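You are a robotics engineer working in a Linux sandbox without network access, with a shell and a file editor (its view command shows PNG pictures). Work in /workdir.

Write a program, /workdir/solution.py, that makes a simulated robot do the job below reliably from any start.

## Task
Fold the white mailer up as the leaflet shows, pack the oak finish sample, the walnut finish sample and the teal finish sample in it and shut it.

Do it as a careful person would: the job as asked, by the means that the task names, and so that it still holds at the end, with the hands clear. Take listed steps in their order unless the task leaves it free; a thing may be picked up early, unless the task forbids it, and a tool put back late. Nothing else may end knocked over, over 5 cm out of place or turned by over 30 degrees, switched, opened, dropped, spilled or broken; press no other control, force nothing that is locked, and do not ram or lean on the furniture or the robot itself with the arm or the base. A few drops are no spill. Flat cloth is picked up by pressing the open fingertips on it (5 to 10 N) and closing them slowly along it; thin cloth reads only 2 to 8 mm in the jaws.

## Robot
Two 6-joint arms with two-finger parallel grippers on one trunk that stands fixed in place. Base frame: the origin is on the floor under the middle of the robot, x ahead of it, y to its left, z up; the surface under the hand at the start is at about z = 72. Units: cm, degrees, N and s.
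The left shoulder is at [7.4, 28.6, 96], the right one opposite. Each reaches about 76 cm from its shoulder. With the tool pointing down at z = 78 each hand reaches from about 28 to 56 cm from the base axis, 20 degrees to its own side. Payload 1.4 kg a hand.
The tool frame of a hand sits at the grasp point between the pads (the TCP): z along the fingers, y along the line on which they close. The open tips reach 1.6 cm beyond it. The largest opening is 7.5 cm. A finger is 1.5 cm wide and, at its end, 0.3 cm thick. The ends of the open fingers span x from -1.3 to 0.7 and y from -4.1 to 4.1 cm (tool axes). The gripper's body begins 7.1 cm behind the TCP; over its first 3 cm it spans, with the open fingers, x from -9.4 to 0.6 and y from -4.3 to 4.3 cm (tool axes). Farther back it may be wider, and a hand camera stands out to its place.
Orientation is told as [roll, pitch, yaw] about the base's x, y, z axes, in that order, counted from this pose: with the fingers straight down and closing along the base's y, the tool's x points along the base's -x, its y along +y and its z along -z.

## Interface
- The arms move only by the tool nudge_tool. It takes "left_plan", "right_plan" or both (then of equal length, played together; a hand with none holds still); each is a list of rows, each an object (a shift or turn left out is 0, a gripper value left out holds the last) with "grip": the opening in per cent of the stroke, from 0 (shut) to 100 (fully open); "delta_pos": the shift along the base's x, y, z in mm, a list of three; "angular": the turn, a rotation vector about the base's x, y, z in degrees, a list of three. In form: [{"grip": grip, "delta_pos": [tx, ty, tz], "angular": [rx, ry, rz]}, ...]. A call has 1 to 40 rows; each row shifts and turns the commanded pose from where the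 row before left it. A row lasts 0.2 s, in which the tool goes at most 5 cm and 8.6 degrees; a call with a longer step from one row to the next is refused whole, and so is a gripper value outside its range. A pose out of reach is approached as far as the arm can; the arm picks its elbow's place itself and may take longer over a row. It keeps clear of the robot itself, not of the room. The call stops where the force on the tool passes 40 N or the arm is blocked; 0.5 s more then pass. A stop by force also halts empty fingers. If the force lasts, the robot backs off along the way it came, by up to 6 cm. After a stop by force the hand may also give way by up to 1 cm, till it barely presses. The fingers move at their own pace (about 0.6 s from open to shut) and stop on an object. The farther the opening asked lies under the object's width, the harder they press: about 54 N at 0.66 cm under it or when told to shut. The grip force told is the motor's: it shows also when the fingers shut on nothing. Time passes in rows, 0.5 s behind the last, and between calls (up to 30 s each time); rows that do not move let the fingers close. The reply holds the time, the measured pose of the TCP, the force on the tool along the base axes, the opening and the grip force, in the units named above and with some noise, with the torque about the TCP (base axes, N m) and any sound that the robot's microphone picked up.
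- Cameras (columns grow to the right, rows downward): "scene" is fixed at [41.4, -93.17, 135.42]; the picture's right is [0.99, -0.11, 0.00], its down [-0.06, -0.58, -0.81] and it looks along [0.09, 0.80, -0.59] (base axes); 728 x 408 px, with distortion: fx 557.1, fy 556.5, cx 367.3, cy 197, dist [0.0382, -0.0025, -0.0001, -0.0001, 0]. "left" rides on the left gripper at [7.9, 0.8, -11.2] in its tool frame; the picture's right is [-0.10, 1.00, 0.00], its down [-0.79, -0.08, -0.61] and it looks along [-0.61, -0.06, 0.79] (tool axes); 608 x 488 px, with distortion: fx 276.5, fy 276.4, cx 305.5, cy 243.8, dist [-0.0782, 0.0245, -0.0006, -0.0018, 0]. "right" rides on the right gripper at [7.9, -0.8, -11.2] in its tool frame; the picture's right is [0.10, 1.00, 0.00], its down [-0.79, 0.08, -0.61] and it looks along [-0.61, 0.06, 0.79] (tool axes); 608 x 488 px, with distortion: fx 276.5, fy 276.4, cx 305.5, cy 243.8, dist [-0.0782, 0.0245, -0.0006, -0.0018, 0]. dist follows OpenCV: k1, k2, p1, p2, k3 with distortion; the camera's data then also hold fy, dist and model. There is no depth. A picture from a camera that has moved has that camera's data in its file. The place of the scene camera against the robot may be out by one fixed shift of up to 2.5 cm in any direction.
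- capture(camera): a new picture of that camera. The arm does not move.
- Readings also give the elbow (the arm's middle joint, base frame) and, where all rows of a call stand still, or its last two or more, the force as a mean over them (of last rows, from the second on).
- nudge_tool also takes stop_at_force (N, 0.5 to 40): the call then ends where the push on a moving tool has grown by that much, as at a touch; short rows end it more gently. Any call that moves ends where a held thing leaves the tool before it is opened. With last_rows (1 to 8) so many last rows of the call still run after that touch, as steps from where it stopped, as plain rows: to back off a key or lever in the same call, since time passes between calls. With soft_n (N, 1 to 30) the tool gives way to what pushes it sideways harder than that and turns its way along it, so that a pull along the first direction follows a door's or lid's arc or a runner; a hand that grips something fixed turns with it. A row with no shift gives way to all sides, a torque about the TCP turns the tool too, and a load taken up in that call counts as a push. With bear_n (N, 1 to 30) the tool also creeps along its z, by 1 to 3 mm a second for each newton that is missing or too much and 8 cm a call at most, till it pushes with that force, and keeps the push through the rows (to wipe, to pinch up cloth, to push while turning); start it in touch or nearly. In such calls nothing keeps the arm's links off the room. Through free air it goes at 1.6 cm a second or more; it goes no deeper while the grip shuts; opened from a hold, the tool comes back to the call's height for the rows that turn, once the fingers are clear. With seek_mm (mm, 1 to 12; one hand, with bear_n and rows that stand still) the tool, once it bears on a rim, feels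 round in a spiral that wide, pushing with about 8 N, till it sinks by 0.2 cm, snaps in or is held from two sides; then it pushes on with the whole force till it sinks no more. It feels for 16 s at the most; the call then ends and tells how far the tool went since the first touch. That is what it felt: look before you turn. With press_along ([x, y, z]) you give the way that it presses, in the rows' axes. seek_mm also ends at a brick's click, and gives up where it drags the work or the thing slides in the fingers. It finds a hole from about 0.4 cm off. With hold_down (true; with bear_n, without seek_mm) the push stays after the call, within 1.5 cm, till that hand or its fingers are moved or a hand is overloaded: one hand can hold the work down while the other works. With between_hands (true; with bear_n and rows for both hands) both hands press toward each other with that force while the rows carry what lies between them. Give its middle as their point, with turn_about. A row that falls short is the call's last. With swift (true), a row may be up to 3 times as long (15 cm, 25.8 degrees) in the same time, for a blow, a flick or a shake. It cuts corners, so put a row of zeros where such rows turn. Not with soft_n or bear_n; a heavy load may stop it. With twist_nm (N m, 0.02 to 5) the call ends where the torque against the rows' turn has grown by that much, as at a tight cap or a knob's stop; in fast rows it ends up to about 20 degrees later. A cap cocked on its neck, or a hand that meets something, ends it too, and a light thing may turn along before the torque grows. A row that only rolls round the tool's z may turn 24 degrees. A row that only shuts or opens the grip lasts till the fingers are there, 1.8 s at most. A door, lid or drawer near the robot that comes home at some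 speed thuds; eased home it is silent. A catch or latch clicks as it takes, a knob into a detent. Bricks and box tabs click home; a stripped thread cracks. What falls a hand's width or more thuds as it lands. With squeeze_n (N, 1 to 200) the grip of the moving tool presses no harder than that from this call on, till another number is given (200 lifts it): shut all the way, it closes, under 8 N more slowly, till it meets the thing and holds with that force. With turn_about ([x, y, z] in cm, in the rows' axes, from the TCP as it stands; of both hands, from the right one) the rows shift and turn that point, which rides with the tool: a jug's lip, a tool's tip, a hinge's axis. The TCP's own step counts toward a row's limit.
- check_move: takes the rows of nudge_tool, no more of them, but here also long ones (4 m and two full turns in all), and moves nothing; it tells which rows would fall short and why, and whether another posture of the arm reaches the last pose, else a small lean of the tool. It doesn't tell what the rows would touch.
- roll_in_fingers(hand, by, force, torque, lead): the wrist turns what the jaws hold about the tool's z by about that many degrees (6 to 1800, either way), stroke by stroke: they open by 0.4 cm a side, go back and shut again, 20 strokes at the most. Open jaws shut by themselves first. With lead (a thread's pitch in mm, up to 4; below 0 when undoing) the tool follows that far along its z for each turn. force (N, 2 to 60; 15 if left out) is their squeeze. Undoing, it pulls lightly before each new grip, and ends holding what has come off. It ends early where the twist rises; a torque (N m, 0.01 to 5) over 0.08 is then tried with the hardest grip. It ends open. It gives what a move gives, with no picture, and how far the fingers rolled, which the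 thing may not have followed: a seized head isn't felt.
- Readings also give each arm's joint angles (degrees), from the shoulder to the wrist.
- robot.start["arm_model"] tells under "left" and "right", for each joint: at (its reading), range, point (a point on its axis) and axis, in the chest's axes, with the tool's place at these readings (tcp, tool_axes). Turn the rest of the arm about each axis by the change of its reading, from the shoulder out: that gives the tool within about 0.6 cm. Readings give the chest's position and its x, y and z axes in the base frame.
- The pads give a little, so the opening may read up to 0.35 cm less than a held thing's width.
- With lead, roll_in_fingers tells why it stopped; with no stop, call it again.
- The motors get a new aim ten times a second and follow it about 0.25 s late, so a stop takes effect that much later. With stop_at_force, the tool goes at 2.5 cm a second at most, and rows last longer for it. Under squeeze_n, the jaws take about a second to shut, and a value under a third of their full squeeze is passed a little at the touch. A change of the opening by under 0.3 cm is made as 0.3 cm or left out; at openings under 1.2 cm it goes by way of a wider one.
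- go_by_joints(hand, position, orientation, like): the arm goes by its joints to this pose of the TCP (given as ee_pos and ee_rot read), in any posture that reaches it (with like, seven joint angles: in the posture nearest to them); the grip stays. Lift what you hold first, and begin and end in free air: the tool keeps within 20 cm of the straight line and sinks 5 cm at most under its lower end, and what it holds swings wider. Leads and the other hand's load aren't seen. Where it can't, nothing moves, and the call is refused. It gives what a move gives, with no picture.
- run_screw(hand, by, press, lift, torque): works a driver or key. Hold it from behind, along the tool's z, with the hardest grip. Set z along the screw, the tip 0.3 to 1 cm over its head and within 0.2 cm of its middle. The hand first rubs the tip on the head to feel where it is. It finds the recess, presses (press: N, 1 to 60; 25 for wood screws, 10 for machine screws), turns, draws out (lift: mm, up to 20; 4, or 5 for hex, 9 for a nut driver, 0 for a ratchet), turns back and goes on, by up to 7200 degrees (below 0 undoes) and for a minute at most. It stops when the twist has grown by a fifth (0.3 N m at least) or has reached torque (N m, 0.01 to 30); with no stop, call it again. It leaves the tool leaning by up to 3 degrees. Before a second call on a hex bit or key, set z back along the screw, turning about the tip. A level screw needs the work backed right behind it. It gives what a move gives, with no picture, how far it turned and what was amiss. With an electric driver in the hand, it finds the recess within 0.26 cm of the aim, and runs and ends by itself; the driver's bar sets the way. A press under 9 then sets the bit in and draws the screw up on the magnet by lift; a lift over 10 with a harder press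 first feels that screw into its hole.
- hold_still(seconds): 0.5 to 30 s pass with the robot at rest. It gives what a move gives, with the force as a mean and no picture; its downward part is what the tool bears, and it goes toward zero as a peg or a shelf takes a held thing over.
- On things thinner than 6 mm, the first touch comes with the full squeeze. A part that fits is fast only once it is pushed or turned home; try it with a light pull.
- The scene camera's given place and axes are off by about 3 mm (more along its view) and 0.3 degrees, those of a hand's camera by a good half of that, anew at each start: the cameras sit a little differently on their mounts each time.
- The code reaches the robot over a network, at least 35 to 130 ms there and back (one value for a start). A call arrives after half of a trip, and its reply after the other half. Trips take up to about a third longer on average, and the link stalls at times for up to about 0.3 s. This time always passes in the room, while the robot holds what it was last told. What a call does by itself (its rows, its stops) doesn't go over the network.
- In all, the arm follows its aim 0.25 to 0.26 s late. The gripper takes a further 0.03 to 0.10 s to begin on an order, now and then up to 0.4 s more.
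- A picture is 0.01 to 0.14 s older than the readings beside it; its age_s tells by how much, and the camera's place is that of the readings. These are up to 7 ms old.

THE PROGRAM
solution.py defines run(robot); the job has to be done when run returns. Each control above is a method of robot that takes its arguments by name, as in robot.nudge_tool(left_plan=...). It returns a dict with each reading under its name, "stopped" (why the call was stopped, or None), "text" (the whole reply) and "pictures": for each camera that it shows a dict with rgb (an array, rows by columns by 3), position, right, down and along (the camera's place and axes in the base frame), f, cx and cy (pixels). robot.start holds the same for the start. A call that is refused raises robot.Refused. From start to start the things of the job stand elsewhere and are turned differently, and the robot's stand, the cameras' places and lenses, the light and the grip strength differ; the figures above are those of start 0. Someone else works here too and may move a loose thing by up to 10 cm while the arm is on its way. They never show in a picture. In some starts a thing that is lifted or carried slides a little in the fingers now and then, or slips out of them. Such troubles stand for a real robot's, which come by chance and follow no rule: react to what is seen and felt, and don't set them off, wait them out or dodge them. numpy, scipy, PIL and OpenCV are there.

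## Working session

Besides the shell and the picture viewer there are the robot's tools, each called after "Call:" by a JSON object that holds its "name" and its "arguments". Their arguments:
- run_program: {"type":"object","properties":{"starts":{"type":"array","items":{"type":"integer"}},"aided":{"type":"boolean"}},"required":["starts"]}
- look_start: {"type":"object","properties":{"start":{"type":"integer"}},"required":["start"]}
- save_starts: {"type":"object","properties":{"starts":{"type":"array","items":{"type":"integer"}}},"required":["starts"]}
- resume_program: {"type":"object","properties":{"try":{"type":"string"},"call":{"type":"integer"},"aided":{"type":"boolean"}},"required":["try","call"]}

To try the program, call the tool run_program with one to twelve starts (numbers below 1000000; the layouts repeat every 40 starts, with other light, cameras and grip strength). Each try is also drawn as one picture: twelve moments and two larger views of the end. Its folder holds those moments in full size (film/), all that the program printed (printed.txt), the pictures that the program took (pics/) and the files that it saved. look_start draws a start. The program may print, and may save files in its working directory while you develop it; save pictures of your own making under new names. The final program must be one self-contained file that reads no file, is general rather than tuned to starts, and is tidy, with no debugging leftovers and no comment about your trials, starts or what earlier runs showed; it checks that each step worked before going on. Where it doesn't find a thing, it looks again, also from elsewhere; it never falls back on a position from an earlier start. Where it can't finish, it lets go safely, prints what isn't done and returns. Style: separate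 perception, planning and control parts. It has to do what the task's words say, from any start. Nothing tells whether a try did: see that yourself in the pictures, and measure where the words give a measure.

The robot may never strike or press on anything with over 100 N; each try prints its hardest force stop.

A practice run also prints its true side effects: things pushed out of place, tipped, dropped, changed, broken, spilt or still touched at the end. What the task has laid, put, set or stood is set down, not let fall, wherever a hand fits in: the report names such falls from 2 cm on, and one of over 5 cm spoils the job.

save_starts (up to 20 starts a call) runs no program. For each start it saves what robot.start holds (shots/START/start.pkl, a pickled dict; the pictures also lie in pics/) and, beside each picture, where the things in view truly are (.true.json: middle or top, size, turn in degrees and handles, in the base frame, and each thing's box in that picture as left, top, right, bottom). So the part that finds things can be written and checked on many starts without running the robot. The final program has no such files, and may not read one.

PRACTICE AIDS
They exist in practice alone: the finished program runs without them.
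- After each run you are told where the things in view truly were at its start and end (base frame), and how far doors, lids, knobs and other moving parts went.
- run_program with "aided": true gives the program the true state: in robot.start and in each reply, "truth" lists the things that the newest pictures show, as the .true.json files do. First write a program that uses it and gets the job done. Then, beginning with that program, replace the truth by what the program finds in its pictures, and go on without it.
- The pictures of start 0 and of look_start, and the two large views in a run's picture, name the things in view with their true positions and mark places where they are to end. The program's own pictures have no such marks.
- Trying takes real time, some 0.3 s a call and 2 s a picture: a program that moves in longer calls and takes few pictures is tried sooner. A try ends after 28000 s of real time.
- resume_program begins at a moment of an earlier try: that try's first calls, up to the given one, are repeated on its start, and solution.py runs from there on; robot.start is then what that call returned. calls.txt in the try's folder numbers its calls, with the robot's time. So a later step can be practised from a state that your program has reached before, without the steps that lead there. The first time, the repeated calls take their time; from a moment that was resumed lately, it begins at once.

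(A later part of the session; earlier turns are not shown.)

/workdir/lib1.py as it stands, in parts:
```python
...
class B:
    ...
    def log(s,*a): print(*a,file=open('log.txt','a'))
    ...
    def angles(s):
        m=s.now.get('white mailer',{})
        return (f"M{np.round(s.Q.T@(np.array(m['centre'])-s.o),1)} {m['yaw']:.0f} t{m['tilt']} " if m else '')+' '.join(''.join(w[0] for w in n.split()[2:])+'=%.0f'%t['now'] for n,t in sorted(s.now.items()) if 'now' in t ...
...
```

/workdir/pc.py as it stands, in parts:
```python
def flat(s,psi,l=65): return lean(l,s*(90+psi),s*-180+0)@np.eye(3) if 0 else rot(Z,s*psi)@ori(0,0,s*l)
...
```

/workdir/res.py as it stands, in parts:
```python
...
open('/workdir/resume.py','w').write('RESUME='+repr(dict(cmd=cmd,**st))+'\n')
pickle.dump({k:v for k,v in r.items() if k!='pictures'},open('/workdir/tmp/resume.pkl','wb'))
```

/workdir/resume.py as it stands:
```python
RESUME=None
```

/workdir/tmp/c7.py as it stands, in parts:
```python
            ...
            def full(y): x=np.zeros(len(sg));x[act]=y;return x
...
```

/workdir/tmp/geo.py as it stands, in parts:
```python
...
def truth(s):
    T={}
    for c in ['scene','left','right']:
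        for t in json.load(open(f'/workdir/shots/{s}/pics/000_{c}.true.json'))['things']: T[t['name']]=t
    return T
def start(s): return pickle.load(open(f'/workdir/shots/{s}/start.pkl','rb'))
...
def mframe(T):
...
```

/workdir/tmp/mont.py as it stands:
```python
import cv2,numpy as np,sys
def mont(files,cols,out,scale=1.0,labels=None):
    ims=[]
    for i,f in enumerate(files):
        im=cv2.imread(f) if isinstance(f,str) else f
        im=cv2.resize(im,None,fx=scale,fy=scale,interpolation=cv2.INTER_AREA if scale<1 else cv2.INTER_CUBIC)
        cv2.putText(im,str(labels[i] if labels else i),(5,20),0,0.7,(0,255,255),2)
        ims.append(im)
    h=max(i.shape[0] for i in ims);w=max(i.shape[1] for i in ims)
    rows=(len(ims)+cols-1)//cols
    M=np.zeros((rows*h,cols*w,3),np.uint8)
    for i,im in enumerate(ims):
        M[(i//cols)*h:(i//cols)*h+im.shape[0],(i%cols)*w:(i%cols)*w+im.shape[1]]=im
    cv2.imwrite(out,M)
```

```bash
cd /workdir
cat res.py; head -5 runs/069_start21/calls.txt; tail -3 runs/069_start21/calls.txt; head -8 runs/070_start21/calls.txt; ls runs/069_start21
cat > src/a_geometry.py <<'E'
"""Fold the white mailer, pack the three finish samples in it and shut it.

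Parts: geometry, models (mailer, arm), perception, control, plan.
Units: cm, degrees, N. The mailer's frame lies on the table under the middle of its
base, with x toward the lid, y to the left and z up.
"""
from collections import namedtuple

import cv2
import numpy as np
from scipy.spatial.transform import Rotation

X, Y, Z = np.eye(3)
TABLE = 72.0
LEFT, RIGHT = 1, -1
NAME = {LEFT: "left", RIGHT: "right"}


class Trouble(Exception):
    """A step did not work out."""


# ---------------------------------------------------------------- geometry

def vec(*values):
    return np.array(values, float)


def unit(v):
    return np.asarray(v, float) / np.linalg.norm(v)


def cos_sin(angle):
    return np.cos(np.radians(angle)), np.sin(np.radians(angle))


def rot(axis, angle):
    """Rotation matrix about a unit axis."""
    c, s = cos_sin(angle)
    x, y, z = axis
    k = np.array([[0, -z, y], [z, 0, -x], [-y, x, 0]])
    return np.eye(3) + s * k + (1 - c) * k @ k


def turned(vector):
    """Rotation matrix of a rotation vector."""
    angle = np.linalg.norm(vector)
    return rot(vector / angle, angle) if angle > 1e-9 else np.eye(3)


def turn_vector(R):
    return Rotation.from_matrix(R).as_rotvec(degrees=True)


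def pose(R=np.eye(3), p=(0, 0, 0)):
    T = np.eye(4)
    T[:3, :3], T[:3, 3] = R, p
    return T


def about(point, R):
    return pose(R, point - R @ point)


def inverse(T):
    return pose(T[:3, :3].T, -T[:3, :3].T @ T[:3, 3])


def apply(T, points):
    return np.asarray(points, float) @ T[:3, :3].T + T[:3, 3]


def small_move(v):
    """Pose of three shifts and a rotation vector."""
    return pose(turned(v[3:6]), v[:3])


def on_table(place):
    """Pose of (x, y, heading) on the table."""
    return pose(rot(Z, place[2]), (place[0], place[1], TABLE))


def wrap(angle, period=360):
    return (angle + period / 2) % period - period / 2


E
cat > src/b_models.py <<'E'
# ---------------------------------------------------------------- model of the mailer

CARD = 0.3


class Panel:
    """A convex piece of the blank. Its crease lies `reach` from the middle of the base,
    square to `out`, the way in which the panel points while the blank is flat."""

    def __init__(self, parent, out, reach, outline):
        self.parent, self.out, self.reach = parent, np.asarray(out, float), reach
        self.outline = corners = np.array(outline, float)
        sides = np.roll(corners, -1, 0) - corners
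        lengths = np.linalg.norm(sides, axis=1)
        normals = np.c_[sides[:, 1], -sides[:, 0], np.zeros(len(sides))] / lengths[:, None]
        normals *= np.sign(((corners - corners.mean(0)) * normals[:, :2]).sum(1))[:, None]
        self.normals = np.vstack([Z, -Z, normals])
        self.offsets = np.r_[CARD, 0, (normals[:, :2] * corners).sum(1)]
        self.white = np.arange(len(self.normals)) < 2
        self.rim = np.array([[*(corner + side * t / length), z, *(side / length), 0]
                             for corner, side, length in zip(corners, sides, lengths)
                             for t in np.arange(0.3 + (length - 0.6) % 0.7 / 2, length - 0.29, 0.7)
                             for z in (0, CARD)])
        self.axis = np.cross(self.out, Z)

    def mark_crease(self, out, reach):
        """Creases are white like the faces; cut edges are brown."""
        self.white |= (self.normals @ out > 0.999) & (abs(self.offsets - reach) < 0.01)


def make_panels():
    def rect(x0, x1, y0, y1):
        return [(x0, y0), (x1, y0), (x1, y1), (x0, y1)]

    tuck = [(23.12, 8.35), (26.9, 8.35), (28.15, 7.8), (28.75, 7.0), (28.97, 6.1)]
    ear = [(11.87, 9.49), (11.7, 12.3), (10.28, 14.8), (6.4, 14.8), (5.95, 14.5), (5.9, 9.49)]
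    inner = [(-5.33, 17.0), (5.33, 17.0), (5.08, 23.36), (-5.08, 23.36)]
    wing = [(22.48, 8.75), (20.45, 14.37), (17.05, 14.37), (15.33, 13.27), (14.0, 12.1),
            (12.82, 10.55), (12.42, 8.75)]
    panels = {"base": Panel(None, X, 0, rect(-5.65, 5.65, -9.83, 9.83)),
              "front wall": Panel("base", -X, 5.65, rect(-12.13, -5.65, -9.49, 9.49)),
              "back wall": Panel("base", X, 5.65, rect(5.65, 12.12, -9.49, 9.49)),
              "lid": Panel("back wall", X, 12.12, rect(12.12, 23.12, -8.75, 8.75)),
              "tuck": Panel("lid", X, 23.12, tuck + [(x, -y) for x, y in tuck[::-1]])}
    for s, side in NAME.items():
        for name, parent, reach, outline in (
                ("front ear", "front wall", 9.49, [(-x, y) for x, y in ear]),
                ("back ear", "back wall", 9.49, ear),
                ("outer wall", "base", 9.83, rect(-5.79, 5.79, 9.83, 16.33)),
                ("wall top", f"{side} outer wall", 16.33, rect(-5.35, 5.35, 16.33, 17.0)),
                ("inner wall", f"{side} wall top", 17.0, inner),
                ("wing", "lid", 8.75, wing)):
            panels[f"{side} {name}"] = Panel(parent, s * Y, reach, [(x, s * y) for x, y in outline])
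    for panel in panels.values():
        if panel.parent:
            panel.mark_crease(-panel.out, -panel.reach)
            panels[panel.parent].mark_crease(panel.out, panel.reach)
    return panels


PANELS = make_panels()


def panel_poses(angles):
    """Where each panel has gone from the flat blank (crease angles: 0 flat, 90 shut)."""
    poses = {"base": np.eye(4)}
    for name, panel in PANELS.items():
        if panel.parent:
            crease = panel.out * panel.reach + CARD / 2 * Z
            poses[name] = poses[panel.parent] @ about(crease, rot(panel.axis, angles[name]))
    return poses


# ---------------------------------------------------------------- model of an arm

class Arm:
    """Kinematics of one arm, as its motors read it and as it truly stands.

    `error` holds what sets the two apart: six joint offsets, the shift and tilt of the
    arm's foot, and the shift and turn of the hand camera on its mount."""

    JOINTS = [0, 1, 3, 4, 5, 6]
    STIFFNESS = vec(80, 80, 80, 12, 10, 10)         # N m per radian, of the servos
    FLEX = vec(0, 0.03, 0.08, 0.5, 0.3, 0)          # degrees per N m, behind the motors
    MASSES = (1.3, 0.85, 0.46, 0.36, 0.55)          # kg, from the upper arm to the hand
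    ERROR = np.r_[np.zeros(10), -0.7, np.zeros(7)]
    SPREAD = vec(0.8, 0.5, 0.5, 2.8, 2.5, 2.5, 1.2, 0.4, 0.3, 0.25, 0.3, 0.05,
                 0.2, 0.2, 0.2, 0.15, 0.15, 0.15)

    def __init__(self, model, chest):
        self.zero = np.array(model["at"])[self.JOINTS]
        self.limits = np.array(model["range"])[self.JOINTS]
        self.points = np.array(model["point"])[self.JOINTS] + chest
        self.axes = [unit(model["axis"][j]) for j in self.JOINTS]
        axes = Rotation.from_matrix(np.array(model["tool_axes"]).T).as_matrix()
        self.tool = pose(axes, np.array(model["tcp"]) + chest)

    def chain(self, joints):
        """Pose of the tool, with a point on each joint's axis and these axes."""
        T, points, axes = np.eye(4), [], []
        for point, axis, angle in zip(self.points, self.axes, joints - self.zero):
            points.append(apply(T, point))
            axes.append(T[:3, :3] @ axis)
            T = T @ about(point, rot(axis, angle))
        return T @ self.tool, np.array(points), np.array(axes)

    def solve(self, goal, joints):
        for _ in range(30):
            T, points, axes = self.chain(joints)
            miss = np.r_[goal[:3, 3] - T[:3, 3], 0.35 * turn_vector(goal[:3, :3] @ T[:3, :3].T)]
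            if np.linalg.norm(miss) < 0.005:
                break
            J = np.vstack([np.cross(axes, T[:3, 3] - points).T, 20 * axes.T])
            step = np.degrees(np.linalg.solve(J.T @ J + 0.5 * np.eye(6), J.T @ miss))
            joints = np.clip(joints + step * min(1, 25 / abs(step).max()), *self.limits.T)
        return joints

    def torques(self, joints, force, point):
        _, points, axes = self.chain(joints)
        return np.cross(axes, point - points) @ force / 100

    def sag(self, joints):
        T, points, axes = self.chain(joints)
        centres = [*(points[1:-1] + points[2:]) / 2, apply(T, (-3, 0, -10))]
        return self.FLEX * sum(-0.0981 * mass * np.cross(axes, centre - points)[:, 2] * (np.arange(6) <= link)
                               for link, (mass, centre) in enumerate(zip(self.MASSES, centres), 1))

    def foot(self, error):
        middle = pose(p=self.points[0])
        return middle @ small_move(error[6:12]) @ inverse(middle)

    def true_tool(self, joints, error):
        return self.foot(error) @ self.chain(joints + error[:6])[0]

    def aim(self, goal, force, point, joints, error):
        """The pose to command so that the tool truly stands at `goal` and presses with
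        `force` at `point`; also the joint readings there."""
        true = self.solve(inverse(self.foot(error)) @ goal, joints + error[:6])
        torques = self.torques(true, force, point)
        joints = true - error[:6] - self.sag(true) + self.FLEX * torques
        return self.chain(joints + np.degrees(torques / self.STIFFNESS))[0], joints


E
cat > src/c_perception.py <<'E'
# ---------------------------------------------------------------- perception

class View:
    """A picture without lens distortion, with maps of what tells card from plywood."""

    def __init__(self, picture):
        self.focal = vec(picture["f"], picture.get("fy", picture["f"]))
        self.centre = vec(picture["cx"], picture["cy"])
        lens = np.array([[self.focal[0], 0, self.centre[0]], [0, self.focal[1], self.centre[1]], Z])
        self.rgb = cv2.undistort(np.asarray(picture["rgb"]), lens, np.array(picture.get("dist", np.zeros(5)), float))
        axes = np.c_[picture["right"], picture["down"], picture["along"]]
        self.read_pose = pose(Rotation.from_matrix(axes).as_matrix(), picture["position"])
        self.log = np.log(cv2.GaussianBlur(self.rgb.astype(np.float32), (0, 0), 0.6) + 8)
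        self.blue = self.log[..., 2] - self.log[..., 0]
        self.light = np.ascontiguousarray(self.log[..., 1])
        bright = np.percentile(self.light, 90)
        dark = cv2.morphologyEx((self.light < bright - 1.3).astype(np.uint8), cv2.MORPH_OPEN, np.ones((7, 7)))
        self.clear = 1 - cv2.dilate(dark, np.ones((7, 7))).astype(np.float32)
        self.wood = np.percentile(self.blue[self.light > bright - 0.55], 25)
        self.card = np.clip((self.blue - self.wood - 0.07) / 0.1, 0, 1)

    def pixels(self, points):
        return points[..., :2] / np.maximum(points[..., 2:], 0.1) * self.focal + self.centre

    def rays(self, pixels):
        return np.c_[(pixels - self.centre) / self.focal, np.ones(len(pixels))]

    @staticmethod
    def read(image, pixels):
        return cv2.remap(image, pixels.astype(np.float32), None, cv2.INTER_LINEAR)

    def profiles(self, image, pixels, normals, radius):
        """Values of a map on a line through each pixel, averaged a little sideways."""
        line = pixels[:, None] + np.arange(-radius, radius + 1)[:, None] * normals[:, None]
        side = (normals[:, ::-1] * (1, -1))[:, None]
        return sum(self.read(image, line + k * side) for k in (-1.5, 0, 1.5)) / 3

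    def card_ends(self, rim, radius):
        """How surely the card ends at each step along the normals of a predicted rim."""
        blue, light, card, clear = (self.profiles(image, rim.pixels, rim.normals, radius + 2)
                                    for image in (self.blue, self.light, self.card, self.clear))
        value = blue + 0.25 * light * rim.cut[:, None]
        drop = (value[:, 1:-3] - value[:, 3:-1] + 0.5 * (value[:, :-4] - value[:, 4:])) / 1.5
        return np.maximum(drop, 0), card[:, :-4] * (clear[:, 2:-2] > 0.99), clear[:, radius + 2] > 0.99


Rim = namedtuple("Rim", "panels points pixels normals cut")


def cast(poses, rays):
    """Depth at which each camera ray meets the mailer, and whether that spot is white."""
    depth, white = np.full(len(rays), np.inf), np.zeros(len(rays), bool)
    for panel, T in zip(PANELS.values(), poses):
        normals = panel.normals @ T[:3, :3].T
        slope = rays @ normals.T + 1e-9
        reach = (panel.offsets + normals @ T[:3, 3]) / slope
        entry = np.where(slope < 0, reach, -np.inf)
        near = entry.max(1)
        hit = (near < np.where(slope > 0, reach, np.inf).min(1)) & (near > 0) & (near < depth)
        depth[hit], white[hit] = near[hit], panel.white[entry[hit].argmax(1)]
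    return depth, white


def placed(poses, panels, points):
    return np.einsum("nij,nj->ni", poses[panels, :3, :3], points) + poses[panels, :3, 3]


def predict_rim(view, poses):
    """Points at which white card should border on a cut edge or on what lies behind.
    `poses` are the panels' in the camera's frame; the normals point away from the white."""
    rim = np.vstack([panel.rim for panel in PANELS.values()])
    panels = np.concatenate([[i] * len(panel.rim) for i, panel in enumerate(PANELS.values())])
    points = placed(poses, panels, rim[:, :3])
    pixels = view.pixels(points)
    along = view.pixels(placed(poses, panels, rim[:, :3] + 0.7 * rim[:, 3:])) - pixels
    spacing = np.linalg.norm(along, axis=1)
    keep = (points[:, 2] > 4) & (spacing > 1.5) & (abs(pixels - view.centre) < view.centre - 8).all(1)
    panels, rim, depth, pixels = panels[keep], rim[keep], points[keep, 2], pixels[keep]
    normals = (along[keep] / spacing[keep, None])[:, ::-1] * (1, -1)
    offsets = vec(-2.5, -0.4, 0.4, 1.8)[:, None, None]
    hit, white = (a.reshape(4, -1) for a in cast(poses, view.rays((pixels + offsets * normals).reshape(-1, 2))))
    flip = white[2]
    border = np.where(flip, white[3] & ~white[1] & ~white[0], white[0] & white[1] & ~white[3])
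    keep = border & (np.minimum(hit[1], hit[2]) > depth - 0.35)
    cut = np.isfinite(np.where(flip, hit[0], hit[3]))
    normals[flip] *= -1
    return Rim(panels[keep], rim[keep, :3], pixels[keep], normals[keep], cut[keep])


def rim_support(view, rim, tolerance):
    """For each rim point: 1 if the picture shows it, -1 if not, 0 if it is hidden."""
    if not len(rim.pixels):
        return np.zeros(0)
    drop, card, clear = view.card_ends(rim, tolerance)
    return np.where((drop * card).max(1) > 0.06, 1, -1) * clear


class Tracker:
    """Keeps the mailer's place and crease angles and both arms' errors, as a Kalman
    filter fed by fits of the mailer's model to the hand cameras' pictures."""

    SCATTER = vec(0.08, 0.08, 0.08, 0.15, 0.15, 0.15, 0.05, 0.3, 0.3)   # of camera and base, per picture
    SLOT = {LEFT: np.arange(3, 21), RIGHT: np.arange(21, 39)}

    def __init__(self, start):
        chest = np.array(start["chest position"], float)
        self.arms = {s: Arm(start["arm_model"][name], chest) for s, name in NAME.items()}
        self.mounts = {s: inverse(self.arms[s].tool) @ View(start["pictures"][name]).read_pose
                       for s, name in NAME.items()}
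        self.state = np.r_[40, 12, 0, Arm.ERROR, Arm.ERROR]
        self.covariance = np.diag(np.r_[0, 0, 0, Arm.SPREAD, Arm.SPREAD] ** 2)
        self.angles = {name: 0.0 for name in PANELS if name != "base"}
        self.spreads = {}

    @property
    def place(self):
        return self.state[:3].copy()

    def error(self, s):
        return self.state[self.SLOT[s]]

    def expect(self, place, shift, turn):
        """The mailer should now be at `place`, give or take so much."""
        self.state[:3] = place
        self.covariance[:3, :3] += np.diag(vec(shift, shift, turn) ** 2)

    def joints_of(self, s, view, near):
        """Joint angles at a picture, with the sag under the arm's weight."""
        joints = self.arms[s].solve(view.read_pose @ inverse(self.mounts[s]), near)
        return joints + self.arms[s].sag(joints)

    def camera(self, s, joints, error):
        return self.arms[s].true_tool(joints, error) @ self.mounts[s] @ small_move(error[12:])

    def search(self, view, camera, shift, turn):
        """Likely places of the mailer within `shift` and `turn` of where it is thought to be."""
        poses = np.array(list(panel_poses(self.angles).values()))
        eye = inverse(on_table(self.place)) @ camera
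        aloft = eye.copy()
        if not any(self.angles.values()):
            aloft = pose(rot(X, 180), (8, 0, 45))
        else:
            ahead = unit(vec(2, 0, 4) - eye[:3, 3])
            across = unit(np.cross(ahead, eye[:3, 1] + 0.01))
            aloft[:3, :3] = np.c_[-across, np.cross(across, ahead), ahead]
        seen = inverse(aloft) @ poses
        rim = predict_rim(view, seen)
        depth = placed(seen, rim.panels, rim.points)[:, 2:]
        step = rim.normals * view.focal / depth
        outer = view.rays(rim.pixels + step)
        free = np.flatnonzero(np.isinf(cast(seen, outer)[0]))[::2]
        probes = np.vstack([apply(aloft, (rays * depth)[free]) for rays in (view.rays(rim.pixels - step), outer)])
        card = cv2.GaussianBlur((2 * view.card - 1) * view.clear, (0, 0), 3)
        grid = np.arange(-shift, shift + 0.1, 1.0)
        shifts = np.stack(np.meshgrid(grid, grid, [0]), -1).reshape(-1, 3)
        found, back = [], inverse(camera)
        for heading in self.place[2] + np.arange(-turn, turn + 0.1, 4.0):
            points = apply(back @ on_table((*self.place[:2], heading)), probes)
            values = view.read(card, view.pixels(points + (shifts @ back[:3, :3].T)[:, None]))
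            inside, outside = np.split(values, 2, axis=1)
            scores = np.minimum(inside, -outside).sum(1) + 0.25 * (inside - outside).sum(1)
            found.append((scores.max(), np.r_[self.place[:2] + shifts[scores.argmax(), :2], heading]))
        return [place for _, place in sorted(found, key=lambda entry: -entry[0])]

    def scan(self, view, base, angles, name, choices):
        """The angle of one crease that the picture bears out best."""
        scores = [rim_support(view, predict_rim(view, base @ np.array(list(
            panel_poses({**angles, name: choice}).values()))), 3).sum() for choice in choices]
        return float(choices[np.argmax(np.convolve(np.pad(scores, 1, "edge"), (1, 3, 1), "valid"))])

    def fit(self, s, view, joints, place, angles, loose):
        """Fits the model to a picture, beginning at `place` and `angles`; `loose` gives the
        spread of the creases that may be off. Returns None if too little is in view."""
        own, count = np.r_[0:3, self.SLOT[s]], len(self.state)
        prior = np.r_[self.state, np.zeros(9), [angles[name] for name in loose]]
        covariance = np.diag(np.r_[np.zeros(count), self.SCATTER, list(loose.values())] ** 2)
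        covariance[:count, :count] = self.covariance
        information = np.linalg.inv(covariance)
        active = np.r_[own, count:len(prior)]

        def base_at(v):
            camera = self.camera(s, joints, v[self.SLOT[s]]) @ small_move(v[count:count + 6])
            return inverse(camera) @ on_table(v) @ small_move(np.r_[0, 0, v[count + 6:count + 9], 0])

        def folds_at(v):
            return np.array(list(panel_poses({**angles, **dict(zip(loose, v[count + 9:]))}).values()))

        value, spread = np.r_[place, prior[3:]], covariance
        for shrink in (1, 0.6, 0.35, 0.2, 0.1, 0.05):
            base, folds = base_at(value), folds_at(value)
            rim = predict_rim(view, base @ folds)
            if len(rim.pixels) < 12:
                return None
            J = np.zeros((len(rim.pixels), len(prior)))
            for i in active:
                nudged = value + 0.01 * (np.arange(len(prior)) == i)
                poses = base_at(nudged) @ folds if i < count + 9 else base @ folds_at(nudged)
                J[:, i] = ((view.pixels(placed(poses, rim.panels, rim.points)) - rim.pixels) * rim.normals).sum(1) * 100
            doubt = np.clip(np.sqrt(((J @ covariance) * J).sum(1)), 0, 22) * shrink
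            radius = int(2 * doubt.max() + 5)
            drop, card, clear = view.card_ends(rim, radius)
            strength = np.minimum(drop, 0.2) * card * (drop >= np.roll(drop, 1, 1)) * (drop > np.roll(drop, -1, 1))
            strength[:, [0, -1]] = 0
            noise = np.hypot(0.7, 0.06 * view.focal[0] / placed(base @ folds, rim.panels, rim.points)[:, 2])
            step, rows = np.zeros(len(prior)), np.arange(len(J))
            for narrow in (1, 0.8, 0.6, 0.45):
                width = np.hypot(1.5 * noise, 1.5 * narrow * doubt)
                off = np.arange(-radius, radius + 1) - (J @ step)[:, None]
                pick = np.clip((strength * np.exp(-0.5 * (off / width[:, None]) ** 2)).argmax(1), 1, 2 * radius - 1)
                before, peak, after = (drop[rows, pick + k] for k in (-1, 0, 1))
                miss = pick - radius + np.clip(0.5 * (before - after) / np.minimum(before - 2 * peak + after, -1e-6), -1, 1)
                weight = (strength[rows, pick] > 0.05) * clear / (1 + ((miss - J @ step) / width) ** 2) ** 2
                weight /= (2 * noise) ** 2 + (0.7 * narrow * doubt) ** 2
                spread = np.linalg.inv(information + J.T @ (J * weight[:, None]))
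                step = spread @ (J.T @ (weight * miss) + information @ (prior - value))
            value = value + step
        rim = predict_rim(view, base_at(value) @ folds_at(value))
        support = rim_support(view, rim, 1)
        return Fit(value[:count], spread[:count, :count], {**angles, **dict(zip(loose, value[count + 9:]))},
                   dict(zip(loose, np.sqrt(np.diag(spread))[count + 9:])), rim, support, base_at(value))

    def accept(self, fit):
        self.state, self.covariance, self.angles, self.spreads = fit[:4]


class Fit(namedtuple("Fit", "state covariance angles spreads rim support base")):
    def share(self, *names):
        """How much of the predicted rim (of these panels) the picture shows."""
        chosen = [i for i, name in enumerate(PANELS) if name in names or not names]
        support = self.support[np.isin(self.rim.panels, chosen)]
        return (support > 0).sum() / (abs(support).sum() + 2)

    @property
    def score(self):
        return self.support.sum()


E
cat > tmp/dv.py <<'E'
import sys,pickle,glob,time;sys.path.insert(0,'/workdir/tmp')
for f in sorted(glob.glob('/workdir/src/[a-d]_*.py')): exec(compile(open(f).read(),f,'exec'))
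from geo import start,truth,mframe
from mont import mont
np.set_printoptions(precision=2,suppress=True,linewidth=200)
def drawfit(V,f,z=1.5,lab=''):
    im=cv2.resize(V.rgb[:,:,::-1],None,fx=z,fy=z,interpolation=cv2.INTER_CUBIC)
    if f is not None:
      for a,e in zip(f.rim.pixels,f.support): cv2.circle(im,tuple(np.round(((a+.5)*z-.5)*8).astype(int)),13,(0,200,0) if e>0 else (0,0,255) if e else (255,0,0),-1,cv2.LINE_AA,3)
    cv2.putText(im,lab,(60,20),0,.55,(255,0,255),2)
    return im[:int(400*z)]
def trueplace(T): c,a=mframe(T);return np.r_[c,wrap(np.degrees(a)+90)]
E
cat > tmp/t1.py <<'E'
from dv import *
t0=time.time()
for n in range(40):
    st=start(n);tr=Tracker(st);tp=trueplace(truth(n));o=[]
    for s in (1,-1):
        V=View(st['pictures'][NAME[s]]);q=tr.joints_of(s,V,tr.arms[s].zero);tr.state[:3]=(40,15,0);tr.covariance[:3,:3]=np.diag([4,4,25.])
        c=tr.search(V,tr.camera(s,q,tr.error(s)),24,180)[0];tr.state[:3]=c
        f=tr.fit(s,V,q,c,tr.angles,{})
        d=lambda p:np.round(np.r_[p[:2]-tp[:2],wrap(p[2]-tp[2])],1)
        o.append(f'{d(c)} '+(f'{d(f.state)} {f.share():.2f} {f.score:.0f}' if f else ''))
    print(n,*o,sep=' | ')
print(time.time()-t0)
E
cd tmp; python - <<'E'
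from geo import start
print(start(0).keys())
E
python t1.py | sed 's/  */ /g'
```

```text
"""res.py RUN TAG [n] : call number after the n-th (1-based, -1 last) go with this tag; writes resume.py"""
import sys,glob,pickle,numpy as np,re
d=glob.glob(f'/workdir/runs/{int(sys.argv[1]):03d}_*')[0];rec=pickle.load(open(d+'/rec.pkl','rb'))
n=int(sys.argv[3]) if len(sys.argv)>3 else 1
c=[r for r in rec if r[0]==sys.argv[2]];e=c[n-1 if n>0 else n];r=e[2]
L=[l for l in open(d+'/calls.txt') if re.search(r'\b%.1f\b'%r['t'],l)]
print(d.split('/')[-1],[l.strip()[:60] for l in L])
cmd={h:(p.round(4).tolist(),R.round(6).tolist()) for h,(p,R) in e[1].items()}
st=e[3] if len(e)>3 else {}
open('/workdir/resume.py','w').write('RESUME='+repr(dict(cmd=cmd,**st))+'\n')
pickle.dump({k:v for k,v in r.items() if k!='pictures'},open('/workdir/tmp/resume.pkl','wb'))
1 1.2 s nudge_tool
2 3.8 s nudge_tool
3 5.3 s nudge_tool
4 7.9 s nudge_tool
5 9.1 s nudge_tool
320 588.8 s capture
321 588.9 s capture
322 589.0 s capture
1 0.1 s capture
2 0.2 s capture
3 0.4 s capture
4 2.2 s nudge_tool
5 3.3 s nudge_tool
6 5.1 s nudge_tool
7 5.2 s capture
8 7.3 s nudge_tool
calls.txt
film
film.png
log.pkl
log.txt
pics
printed.txt
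rec.pkl
solution.py
dict_keys(['stopped', 'text', 't', 'left_ee_pos', 'left_ee_rot', 'left_force', 'left_ft_torque', 'left_opening', 'left_finger_force', 'left_joint angles', 'left_elbow', 'right_ee_pos', 'right_ee_rot', 'right_force', 'right_ft_torque', 'right_opening', 'right_finger_force', 'right_joint angles', 'right_elbow', 'chest position', 'chest axes', 'pictures', 'arm_model'])
0 | [-1.8 2.6 5.5] [0.1 1.8 4.9] 0.88 173 | [-0.8 1.6 1.5] [-1.1 0.2 2.5] 0.94 105
1 | [ 1.4 -1.1 0.5] [-0.9 -0.3 0.6] 0.85 138 | [-1.6 0.9 4.5] [-2.3 0.3 2.4] 0.88 95
2 | [ 0.6 -1.1 -0.7] [-0.7 -0.3 -1.1] 0.89 163 | [ 0.6 1.9 -0.7] [ 0. -0.6 -0.5] 0.98 88
3 | [ 0.4 -2.2 -7. ] [-0.2 -1.9 -6.8] 0.85 148 | [-2.6 2.8 1. ] [-2.7 1.1 3. ] 0.97 97
4 | [ 0.9 -0.6 2.8] [-0.2 0. 2.5] 0.93 204 | [-16.1 14.4 138.8] 
5 | [-0.1 -1.4 -1.4] [-1.1 -0.4 -1.2] 0.91 179 | [ 0.9 -1.4 -1.4] [ 0.4 -0.3 -1.5] 0.96 132
6 | [-1. -0.1 -1. ] [ 0.1 0.1 -0.6] 0.91 233 | [ 1. -0.1 -1. ] [ 0.7 0.3 -1.8] 0.98 123
7 | [ 0.7 -1.2 0.6] [-0.3 -0.1 -0.9] 0.92 206 | [-0.3 -1.2 -3.4] [ 0.9 -0. -1.4] 0.97 203
8 | [-0.8 -1.3 3.3] [-1. 0.7 3.2] 0.91 208 | [-0.8 -1.3 -0.7] [ 0.1 -0. 0.7] 0.99 150
9 | [-1.6 1.7 -3.1] [ 0.5 -0.2 -1.9] 0.93 209 | [ 4.4 0.7 -3.1] [ 4.3 -0.9 -3.2] 0.98 90
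10 | [ 0.8 -2.1 2.8] [-0.8 0.6 2.7] 0.94 202 | [-0.2 0.9 -1.2] [ 0.5 -0. -0.6] 0.98 101
11 | [0. 0.3 1.5] [-0.1 -0.6 1.7] 0.98 195 | [-2. -1.7 -2.5] [ 0. -0.4 1.4] 0.93 97
12 | [1.3 0.4 2.3] [-0.5 -0.3 1.4] 0.91 178 | [-2.7 -1.6 6.3] [-2.8 0.7 4.5] 0.97 151
13 | [-0.5 -0.1 -0.7] [-0.3 0.2 0.1] 0.88 188 | [-1.5 -1.1 -0.7] [-0.2 -0.2 0.8] 0.97 230
14 | [ 14.7 -59.1 -152.4] | [ 59.7 -44.1 -0.4] [ 61.5 -43.4 -0.4] 0.04 -49
15 | [ 0. 1.8 -3. ] [-0. -0.2 0.2] 0.92 150 | [ -29. 17.8 -107. ] 
16 | [-0.1 0.7 -0.8] [ 0.5 -0.1 -1.2] 0.94 189 | [ 0.9 -0.3 -0.8] [ 1.2 -0.4 -2.4] 0.95 107
17 | [-1.3 -0.9 1.5] [-0.4 0.5 2.4] 0.93 164 | [1.7 1.1 1.5] [-0. 0.1 -1.1] 0.95 113
18 | [-0.2 -0.4 -1.3] [-0.3 -0.4 -1.1] 0.93 187 | [-0.2 -1.4 -1.3] [ 0.1 -0.1 -0.3] 0.98 131
19 | [-2.2 1. -1.5] [0.1 0.6 0.1] 0.89 189 | [-17.2 -24. 146.5] 
20 | [-0.8 -0.8 -3.5] [ 0.1 -0.4 -2.4] 0.92 171 | [ 3.2 -17.8 128.5] [ 3.3 -17.9 125.9] 0.39 -8
21 | [-1.7 2.7 -3. ] [ 0.3 0.4 -0.1] 0.94 179 | [0.3 0.7 1. ] [-1.1 0. 0.5] 0.96 119
22 | [-1. -1.9 -0.5] [-0.5 0. -2.3] 0.82 157 | [ 2. 1.1 -0.5] [ 1. -0.2 -2.3] 0.97 127
23 | [-0.4 -0.7 -1.4] [-1. -0.3 -2.4] 0.90 169 | [ 5.6 0.3 174.6] [ 4.2 -2.2 175.6] 0.69 35
24 | [-1.7 1.4 -1.4] [ 0. 0.3 -0.1] 0.95 194 | [-0.7 -1.6 -1.4] [ 0.4 -0.5 -0.6] 0.96 131
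25 | [-0.8 -0.6 1.3] [-0.4 0.3 0.8] 0.84 157 | [-0.8 -0.6 1.3] [-0.2 0.1 0.2] 0.96 189
26 | [-0.4 0.3 5.3] [-1.1 1. 3.1] 0.97 200 | [-19.4 -8.7 141.3] [-18.8 -8.1 141.5] 0.91 29
27 | [ 0.6 0.1 -1.3] [-0.1 -0.2 -2.9] 0.92 169 | [ 1.6 1.1 -1.3] [ 0.8 -0.2 -2.5] 0.96 123
28 | [-0.7 2. 1.7] [ 0.1 -0.4 1.3] 0.94 201 | [-0.7 2. 1.7] [-0.3 -0.4 0.4] 0.97 149
29 | [ 1.6 -0.8 -5.8] [-0. -0.7 -4.6] 0.92 225 | [ -7.4 -28.8 -141.8] [ -7.3 -29.5 -143.4] 0.45 -6
30 | [-1.2 0.4 5.3] [-0.3 1.3 4. ] 0.89 151 | [ 1.8 -1.6 1.3] [ 1. -1. -1.6] 0.94 79
31 | [ 0.5 0.1 -2.9] [ 0.3 -0.4 -2.4] 0.94 237 | [ 2.5 -1.9 177.1] [ 1.7 -2.2 178.1] 0.88 40
32 | [ 0.7 0. -2.2] [-0.5 0.3 -1.8] 0.95 171 | [ 3.7 5. -110.2] [ 3. 5.5 -105.3] 0.71 12
33 | [ 1.9 -0.6 -1.7] [ 0.2 -0.6 -2.8] 0.97 246 | [ 23.9 7.4 134.3] 
34 | [-0.2 -0.1 0.6] [-0.4 0.4 1.3] 0.91 166 | [-1.2 4.9 0.6] [-1.1 1.8 1.9] 0.91 80
35 | [0.3 1.4 1.9] [-0.1 -0.2 1.8] 0.95 217 | [ 0.3 -3.6 5.9] [-0.5 -1. -1.5] 0.93 96
36 | [-1.2 1.1 2.1] [0.2 0.5 1.5] 0.94 175 | [ 4.8 2.1 -1.9] [ 3.1 -1.1 -2.8] 0.95 111
37 | [ 0.2 -3.1 4.6] [-1. -0.2 2.8] 0.92 176 | [0.2 0.9 4.6] [-1.4 -0.2 1.7] 0.98 134
38 | [ 1.1 -0.3 0.4] [-0.5 -0.5 -0.9] 0.93 225 | [ 0.1 -1.3 -3.6] [ 1. -0.6 -1.6] 0.98 121
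39 | [ 0.4 0.1 -5. ] [ 0. -0.6 -3. ] 0.95 198 | [-3.6 -0.9 -1. ] [-2.3 0.6 2.3] 0.97 74
286.34263586997986
```

```bash
cd /workdir/tmp; cat > t2.py <<'E'
from dv import *
D,_=pickle.load(open('cal.pkl','rb'));t0=time.time();TR={}
for n in D:
    L=pickle.load(open(f'/workdir/runs/070_start{n}/log.pkl','rb'));st=start(n);tr=Tracker(st);tp=trueplace(truth(n));tr.expect(tp+[1,1,2],3,5)
    by={s:[d for d in D[n] if d['h']==NAME[s] and d['good']>80] for s in NAME};Vs={}
    def ev():
        o=[]
        for s in NAME:
            E=[]
            for d in by[s][12:]:
                q=tr.arms[s].solve(d['Tr']@inverse(tr.mounts[s]),d['q']);q=q+tr.arms[s].sag(q)
                A=inverse(on_table(tr.place))@tr.camera(s,q,tr.error(s))@inverse(tr.mounts[s]);B=inverse(on_table(tp))@d['Tc']@inverse(tr.mounts[s])
                E.append(np.r_[A[:3,3]-B[:3,3],turn_vector(A[:3,:3]@B[:3,:3].T)])
            o.append(np.sqrt((np.array(E)**2).mean(0)))
        return o
    for k in range(12):
        for s in NAME:
            d=by[s][k];V=View(L[d['i']][2]['pictures'][d['h']]);q=tr.joints_of(s,V,d['q']);f=tr.fit(s,V,q,tr.place,tr.angles,{})
            if f.share()>.75: tr.accept(f)
            else: print('bad',n,s,k,f.share())
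        if k in(1,3,5,11): print(n,k+1,*ev())
    print(tr.place-tp,tr.error(1),tr.error(-1));TR[n]=tr
pickle.dump(TR,open('trk.pkl','wb'));print(time.time()-t0)
E
python t2.py
```

```text
28 2 [0.18 0.16 0.13 0.35 0.33 0.33] [0.18 0.28 0.13 0.26 0.33 0.28]
28 4 [0.18 0.13 0.12 0.32 0.23 0.27] [0.3  0.17 0.13 0.2  0.28 0.17]
28 6 [0.12 0.14 0.09 0.32 0.21 0.27] [0.19 0.17 0.09 0.18 0.18 0.15]
28 12 [0.13 0.13 0.1  0.28 0.17 0.25] [0.12 0.08 0.07 0.16 0.12 0.16]
[ 0.56 -0.7  -0.94] [ 0.25  0.2  -0.06 -2.6  -2.27 -1.86 -0.1   0.05  0.22  0.16 -0.8  -0.    0.    0.12 -0.09 -0.04  0.04  0.04] [ 0.26  0.04 -0.03  0.39  3.69  0.71  0.23 -0.02 -0.24  0.06 -0.7   0.    0.04 -0.1  -0.19  0.08  0.04  0.03]
12 2 [0.26 0.29 0.14 0.33 0.39 0.23] [0.38 0.27 0.19 0.21 0.24 0.25]
12 4 [0.13 0.18 0.14 0.28 0.22 0.12] [0.14 0.11 0.11 0.17 0.26 0.2 ]
12 6 [0.12 0.16 0.12 0.32 0.21 0.12] [0.13 0.12 0.1  0.14 0.23 0.14]
12 12 [0.1  0.15 0.12 0.29 0.19 0.12] [0.13 0.1  0.09 0.11 0.16 0.11]
[-0.49  0.38  0.13] [-0.87  0.18  0.02  1.77 -2.27 -1.86  0.61  0.32 -0.11  0.03 -0.71  0.    0.11 -0.23 -0.05  0.    0.02  0.01] [-0.72  0.39 -0.12 -0.58 -2.76  3.86 -0.34 -0.31 -0.19 -0.22 -0.88 -0.    0.22  0.15  0.19  0.03  0.05  0.02]
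21 2 [0.2  0.22 0.14 0.3  0.25 0.16] [0.23 0.17 0.11 0.21 0.13 0.26]
21 4 [0.24 0.12 0.12 0.26 0.17 0.14] [0.15 0.15 0.07 0.21 0.14 0.2 ]
21 6 [0.18 0.18 0.09 0.26 0.16 0.14] [0.17 0.14 0.08 0.24 0.2  0.19]
21 12 [0.12 0.18 0.09 0.26 0.17 0.15] [0.11 0.13 0.08 0.22 0.15 0.19]
[0.11 0.04 0.19] [ 0.26  0.11  0.03 -3.77  0.97  0.72 -1.1   0.07  0.22  0.06 -0.77 -0.   -0.17 -0.12  0.19 -0.01 -0.02  0.01] [-0.12  0.29 -0.25  2.26 -0.29  1.28  1.28 -0.06 -0.29 -0.04 -0.58 -0.    0.08  0.11  0.23 -0.03  0.05  0.03]
37 2 [0.29 0.42 0.11 0.22 0.19 0.17] [0.28 0.23 0.14 0.23 0.26 0.31]
37 4 [0.14 0.11 0.1  0.26 0.13 0.11] [0.14 0.13 0.07 0.2  0.16 0.22]
37 6 [0.17 0.09 0.08 0.25 0.12 0.12] [0.1  0.13 0.09 0.22 0.21 0.2 ]
37 12 [0.17 0.1  0.06 0.22 0.15 0.14] [0.09 0.12 0.08 0.2  0.12 0.16]
[-1.37  0.22  0.21] [ 0.31 -0.22  0.35  3.2   1.33 -1.86  0.23  0.06 -0.22 -0.   -0.62 -0.   -0.01 -0.21 -0.16  0.07 -0.    0.01] [ 0.35  0.12  0.3   3.07  0.88  2.59  0.2  -0.05 -0.18  0.01 -0.63  0.    0.2   0.19 -0.17 -0.02 -0.03 -0.04]
19.66485595703125
```

```bash
cd /workdir/tmp; cat > t3.py <<'E'
from dv import *
import copy
tr0=pickle.load(open('trk.pkl','rb'))[21];rng=np.random.default_rng(0);ims=[]
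SH={n:''.join(w[0] for w in n.replace('wing','lid wing').split()) for n in tr0.angles};SH['lid']='lid';SH['tuck']='tuck'
def tname(n): return 'white mailer '+n.replace('wing','lid wing').replace('tuck','tuck flap')
for run in sys.argv[1:]:
    run,*idx=run.split(',');d=glob.glob(f'/workdir/runs/{int(run):03d}_*')[0];L=pickle.load(open(d+'/log.pkl','rb'));rec=pickle.load(open(d+'/rec.pkl','rb'))
    for i,(c,last,r) in enumerate(L):
        if c=='scene' or idx and str(i) not in idx: continue
        T={};A={n:0. for n in tr0.angles}
        for e in rec:
            if e[2]['t']<=last['t'] or e is rec[0]:
                T.update({t['name']:t for t in e[2].get('truth',[])})
                if len(e)>3: A.update({n:float(e[3]['A'][k]) for n,k in SH.items() if k in e[3]['A']})
        for l in L[:i+1]: T.update({t['name']:t for t in l[2]['truth'] if l[1]['t']==last['t']})
        A.update({n:T[tname(n)]['now'] for n in A if tname(n) in T});m=T['white mailer'];tp=np.r_[m['centre'][:2],m['yaw']+90]
        tr=copy.deepcopy(tr0);s=1 if c=='left' else -1;loose={n:4 for n in A if 3<A[n] and not(abs(A[n]-90)<1.2)}
        tr.angles={n:A[n]+(rng.normal()*3 if n in loose else 0) for n in A};tr.expect(tp+rng.normal(size=3)*[.6,.6,2],.7,2.5)
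        V=View(r['pictures'][c]);q=tr.joints_of(s,V,np.delete(last[c+'_joint angles'],2));f=tr.fit(s,V,q,tr.place,tr.angles,loose)
        if f: print(run,i,c[0],f.state[:3]-tp,'%.2f %d'%(f.share(),f.score),*['%s %.0f(%.0f)'%(SH[n],f.angles[n]-A[n],f.spreads[n]) for n in loose if f.spreads[n]<3])
        tr.expect(tp+[5,-4,10],3,10);print('     search',tr.search(V,tr.camera(s,q,tr.error(s)),10,24)[0]-tp)
        ims.append(drawfit(V,f,1,f'{run}.{i}'))
mont(ims,3,'z.png',1)
E
python t3.py 25 39 47,2,3 52 56 58,0,2,6 69,0,11 | awk '/search/{printf "%s\n",$0;next}{printf "%s",$0}'
```

```text
25 10 l [0.22 0.15 0.3 ] 0.98 125     search [ 0.  0. -2.]
25 11 r [ 0.12 -0.11  0.43] 0.95 99     search [ 0.  1. -2.]
39 6 l [ 0.02  0.14 -0.44] 0.38 -42 fw 1(1) bw 12(1)     search [-1.  0. -6.]
39 7 r [ 0.24 -0.01 -0.71] 0.83 122 fw 0(1) bw -0(1) rfe -1(1) rbe -1(1) rlw 0(1)     search [ 0. -1.  2.]
47 2 l [-0.61 -0.67 -5.29] 0.14 -92 bw 3(1) lbe -2(2)     search [-3.  1.  2.]
47 3 r [ 0.83  0.91 -0.06] 0.05 -78     search [-5.  3.  2.]
52 2 l [ 0.15 -0.07 -1.67] 0.19 -14     search [ 2. -9. 34.]
52 3 r [ 0.9  -0.13  1.52] 0.21 -14 bw 2(2)     search [  0.   4. -10.]
56 2 l [0.21 0.06 0.02] 0.29 -72 llw -0(1)     search [ 6. -7. -6.]
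56 4 l [0.16 1.16 0.13] 0.05 -55     search [ -5. -14.  34.]
58 0 l [0.29 0.13 0.25] 0.43 -26 llw -0(1)     search [ 1. -1. -2.]
58 2 l [0.26 0.08 0.28] 0.38 -43 llw 0(1)     search [ 1. -1. -2.]
58 6 l [0.29 0.03 0.53] 0.32 -65 llw -1(1)     search [ 1. -1. -2.]
69 0 l [0.22 0.01 0.2 ] 0.63 44 tuck -0(1) llw -1(1)     search [-4. -2. 10.]
69 11 r [ 0.19  0.05 -0.17] 0.82 48 bw 0(1)     search [1. 0. 2.]
```

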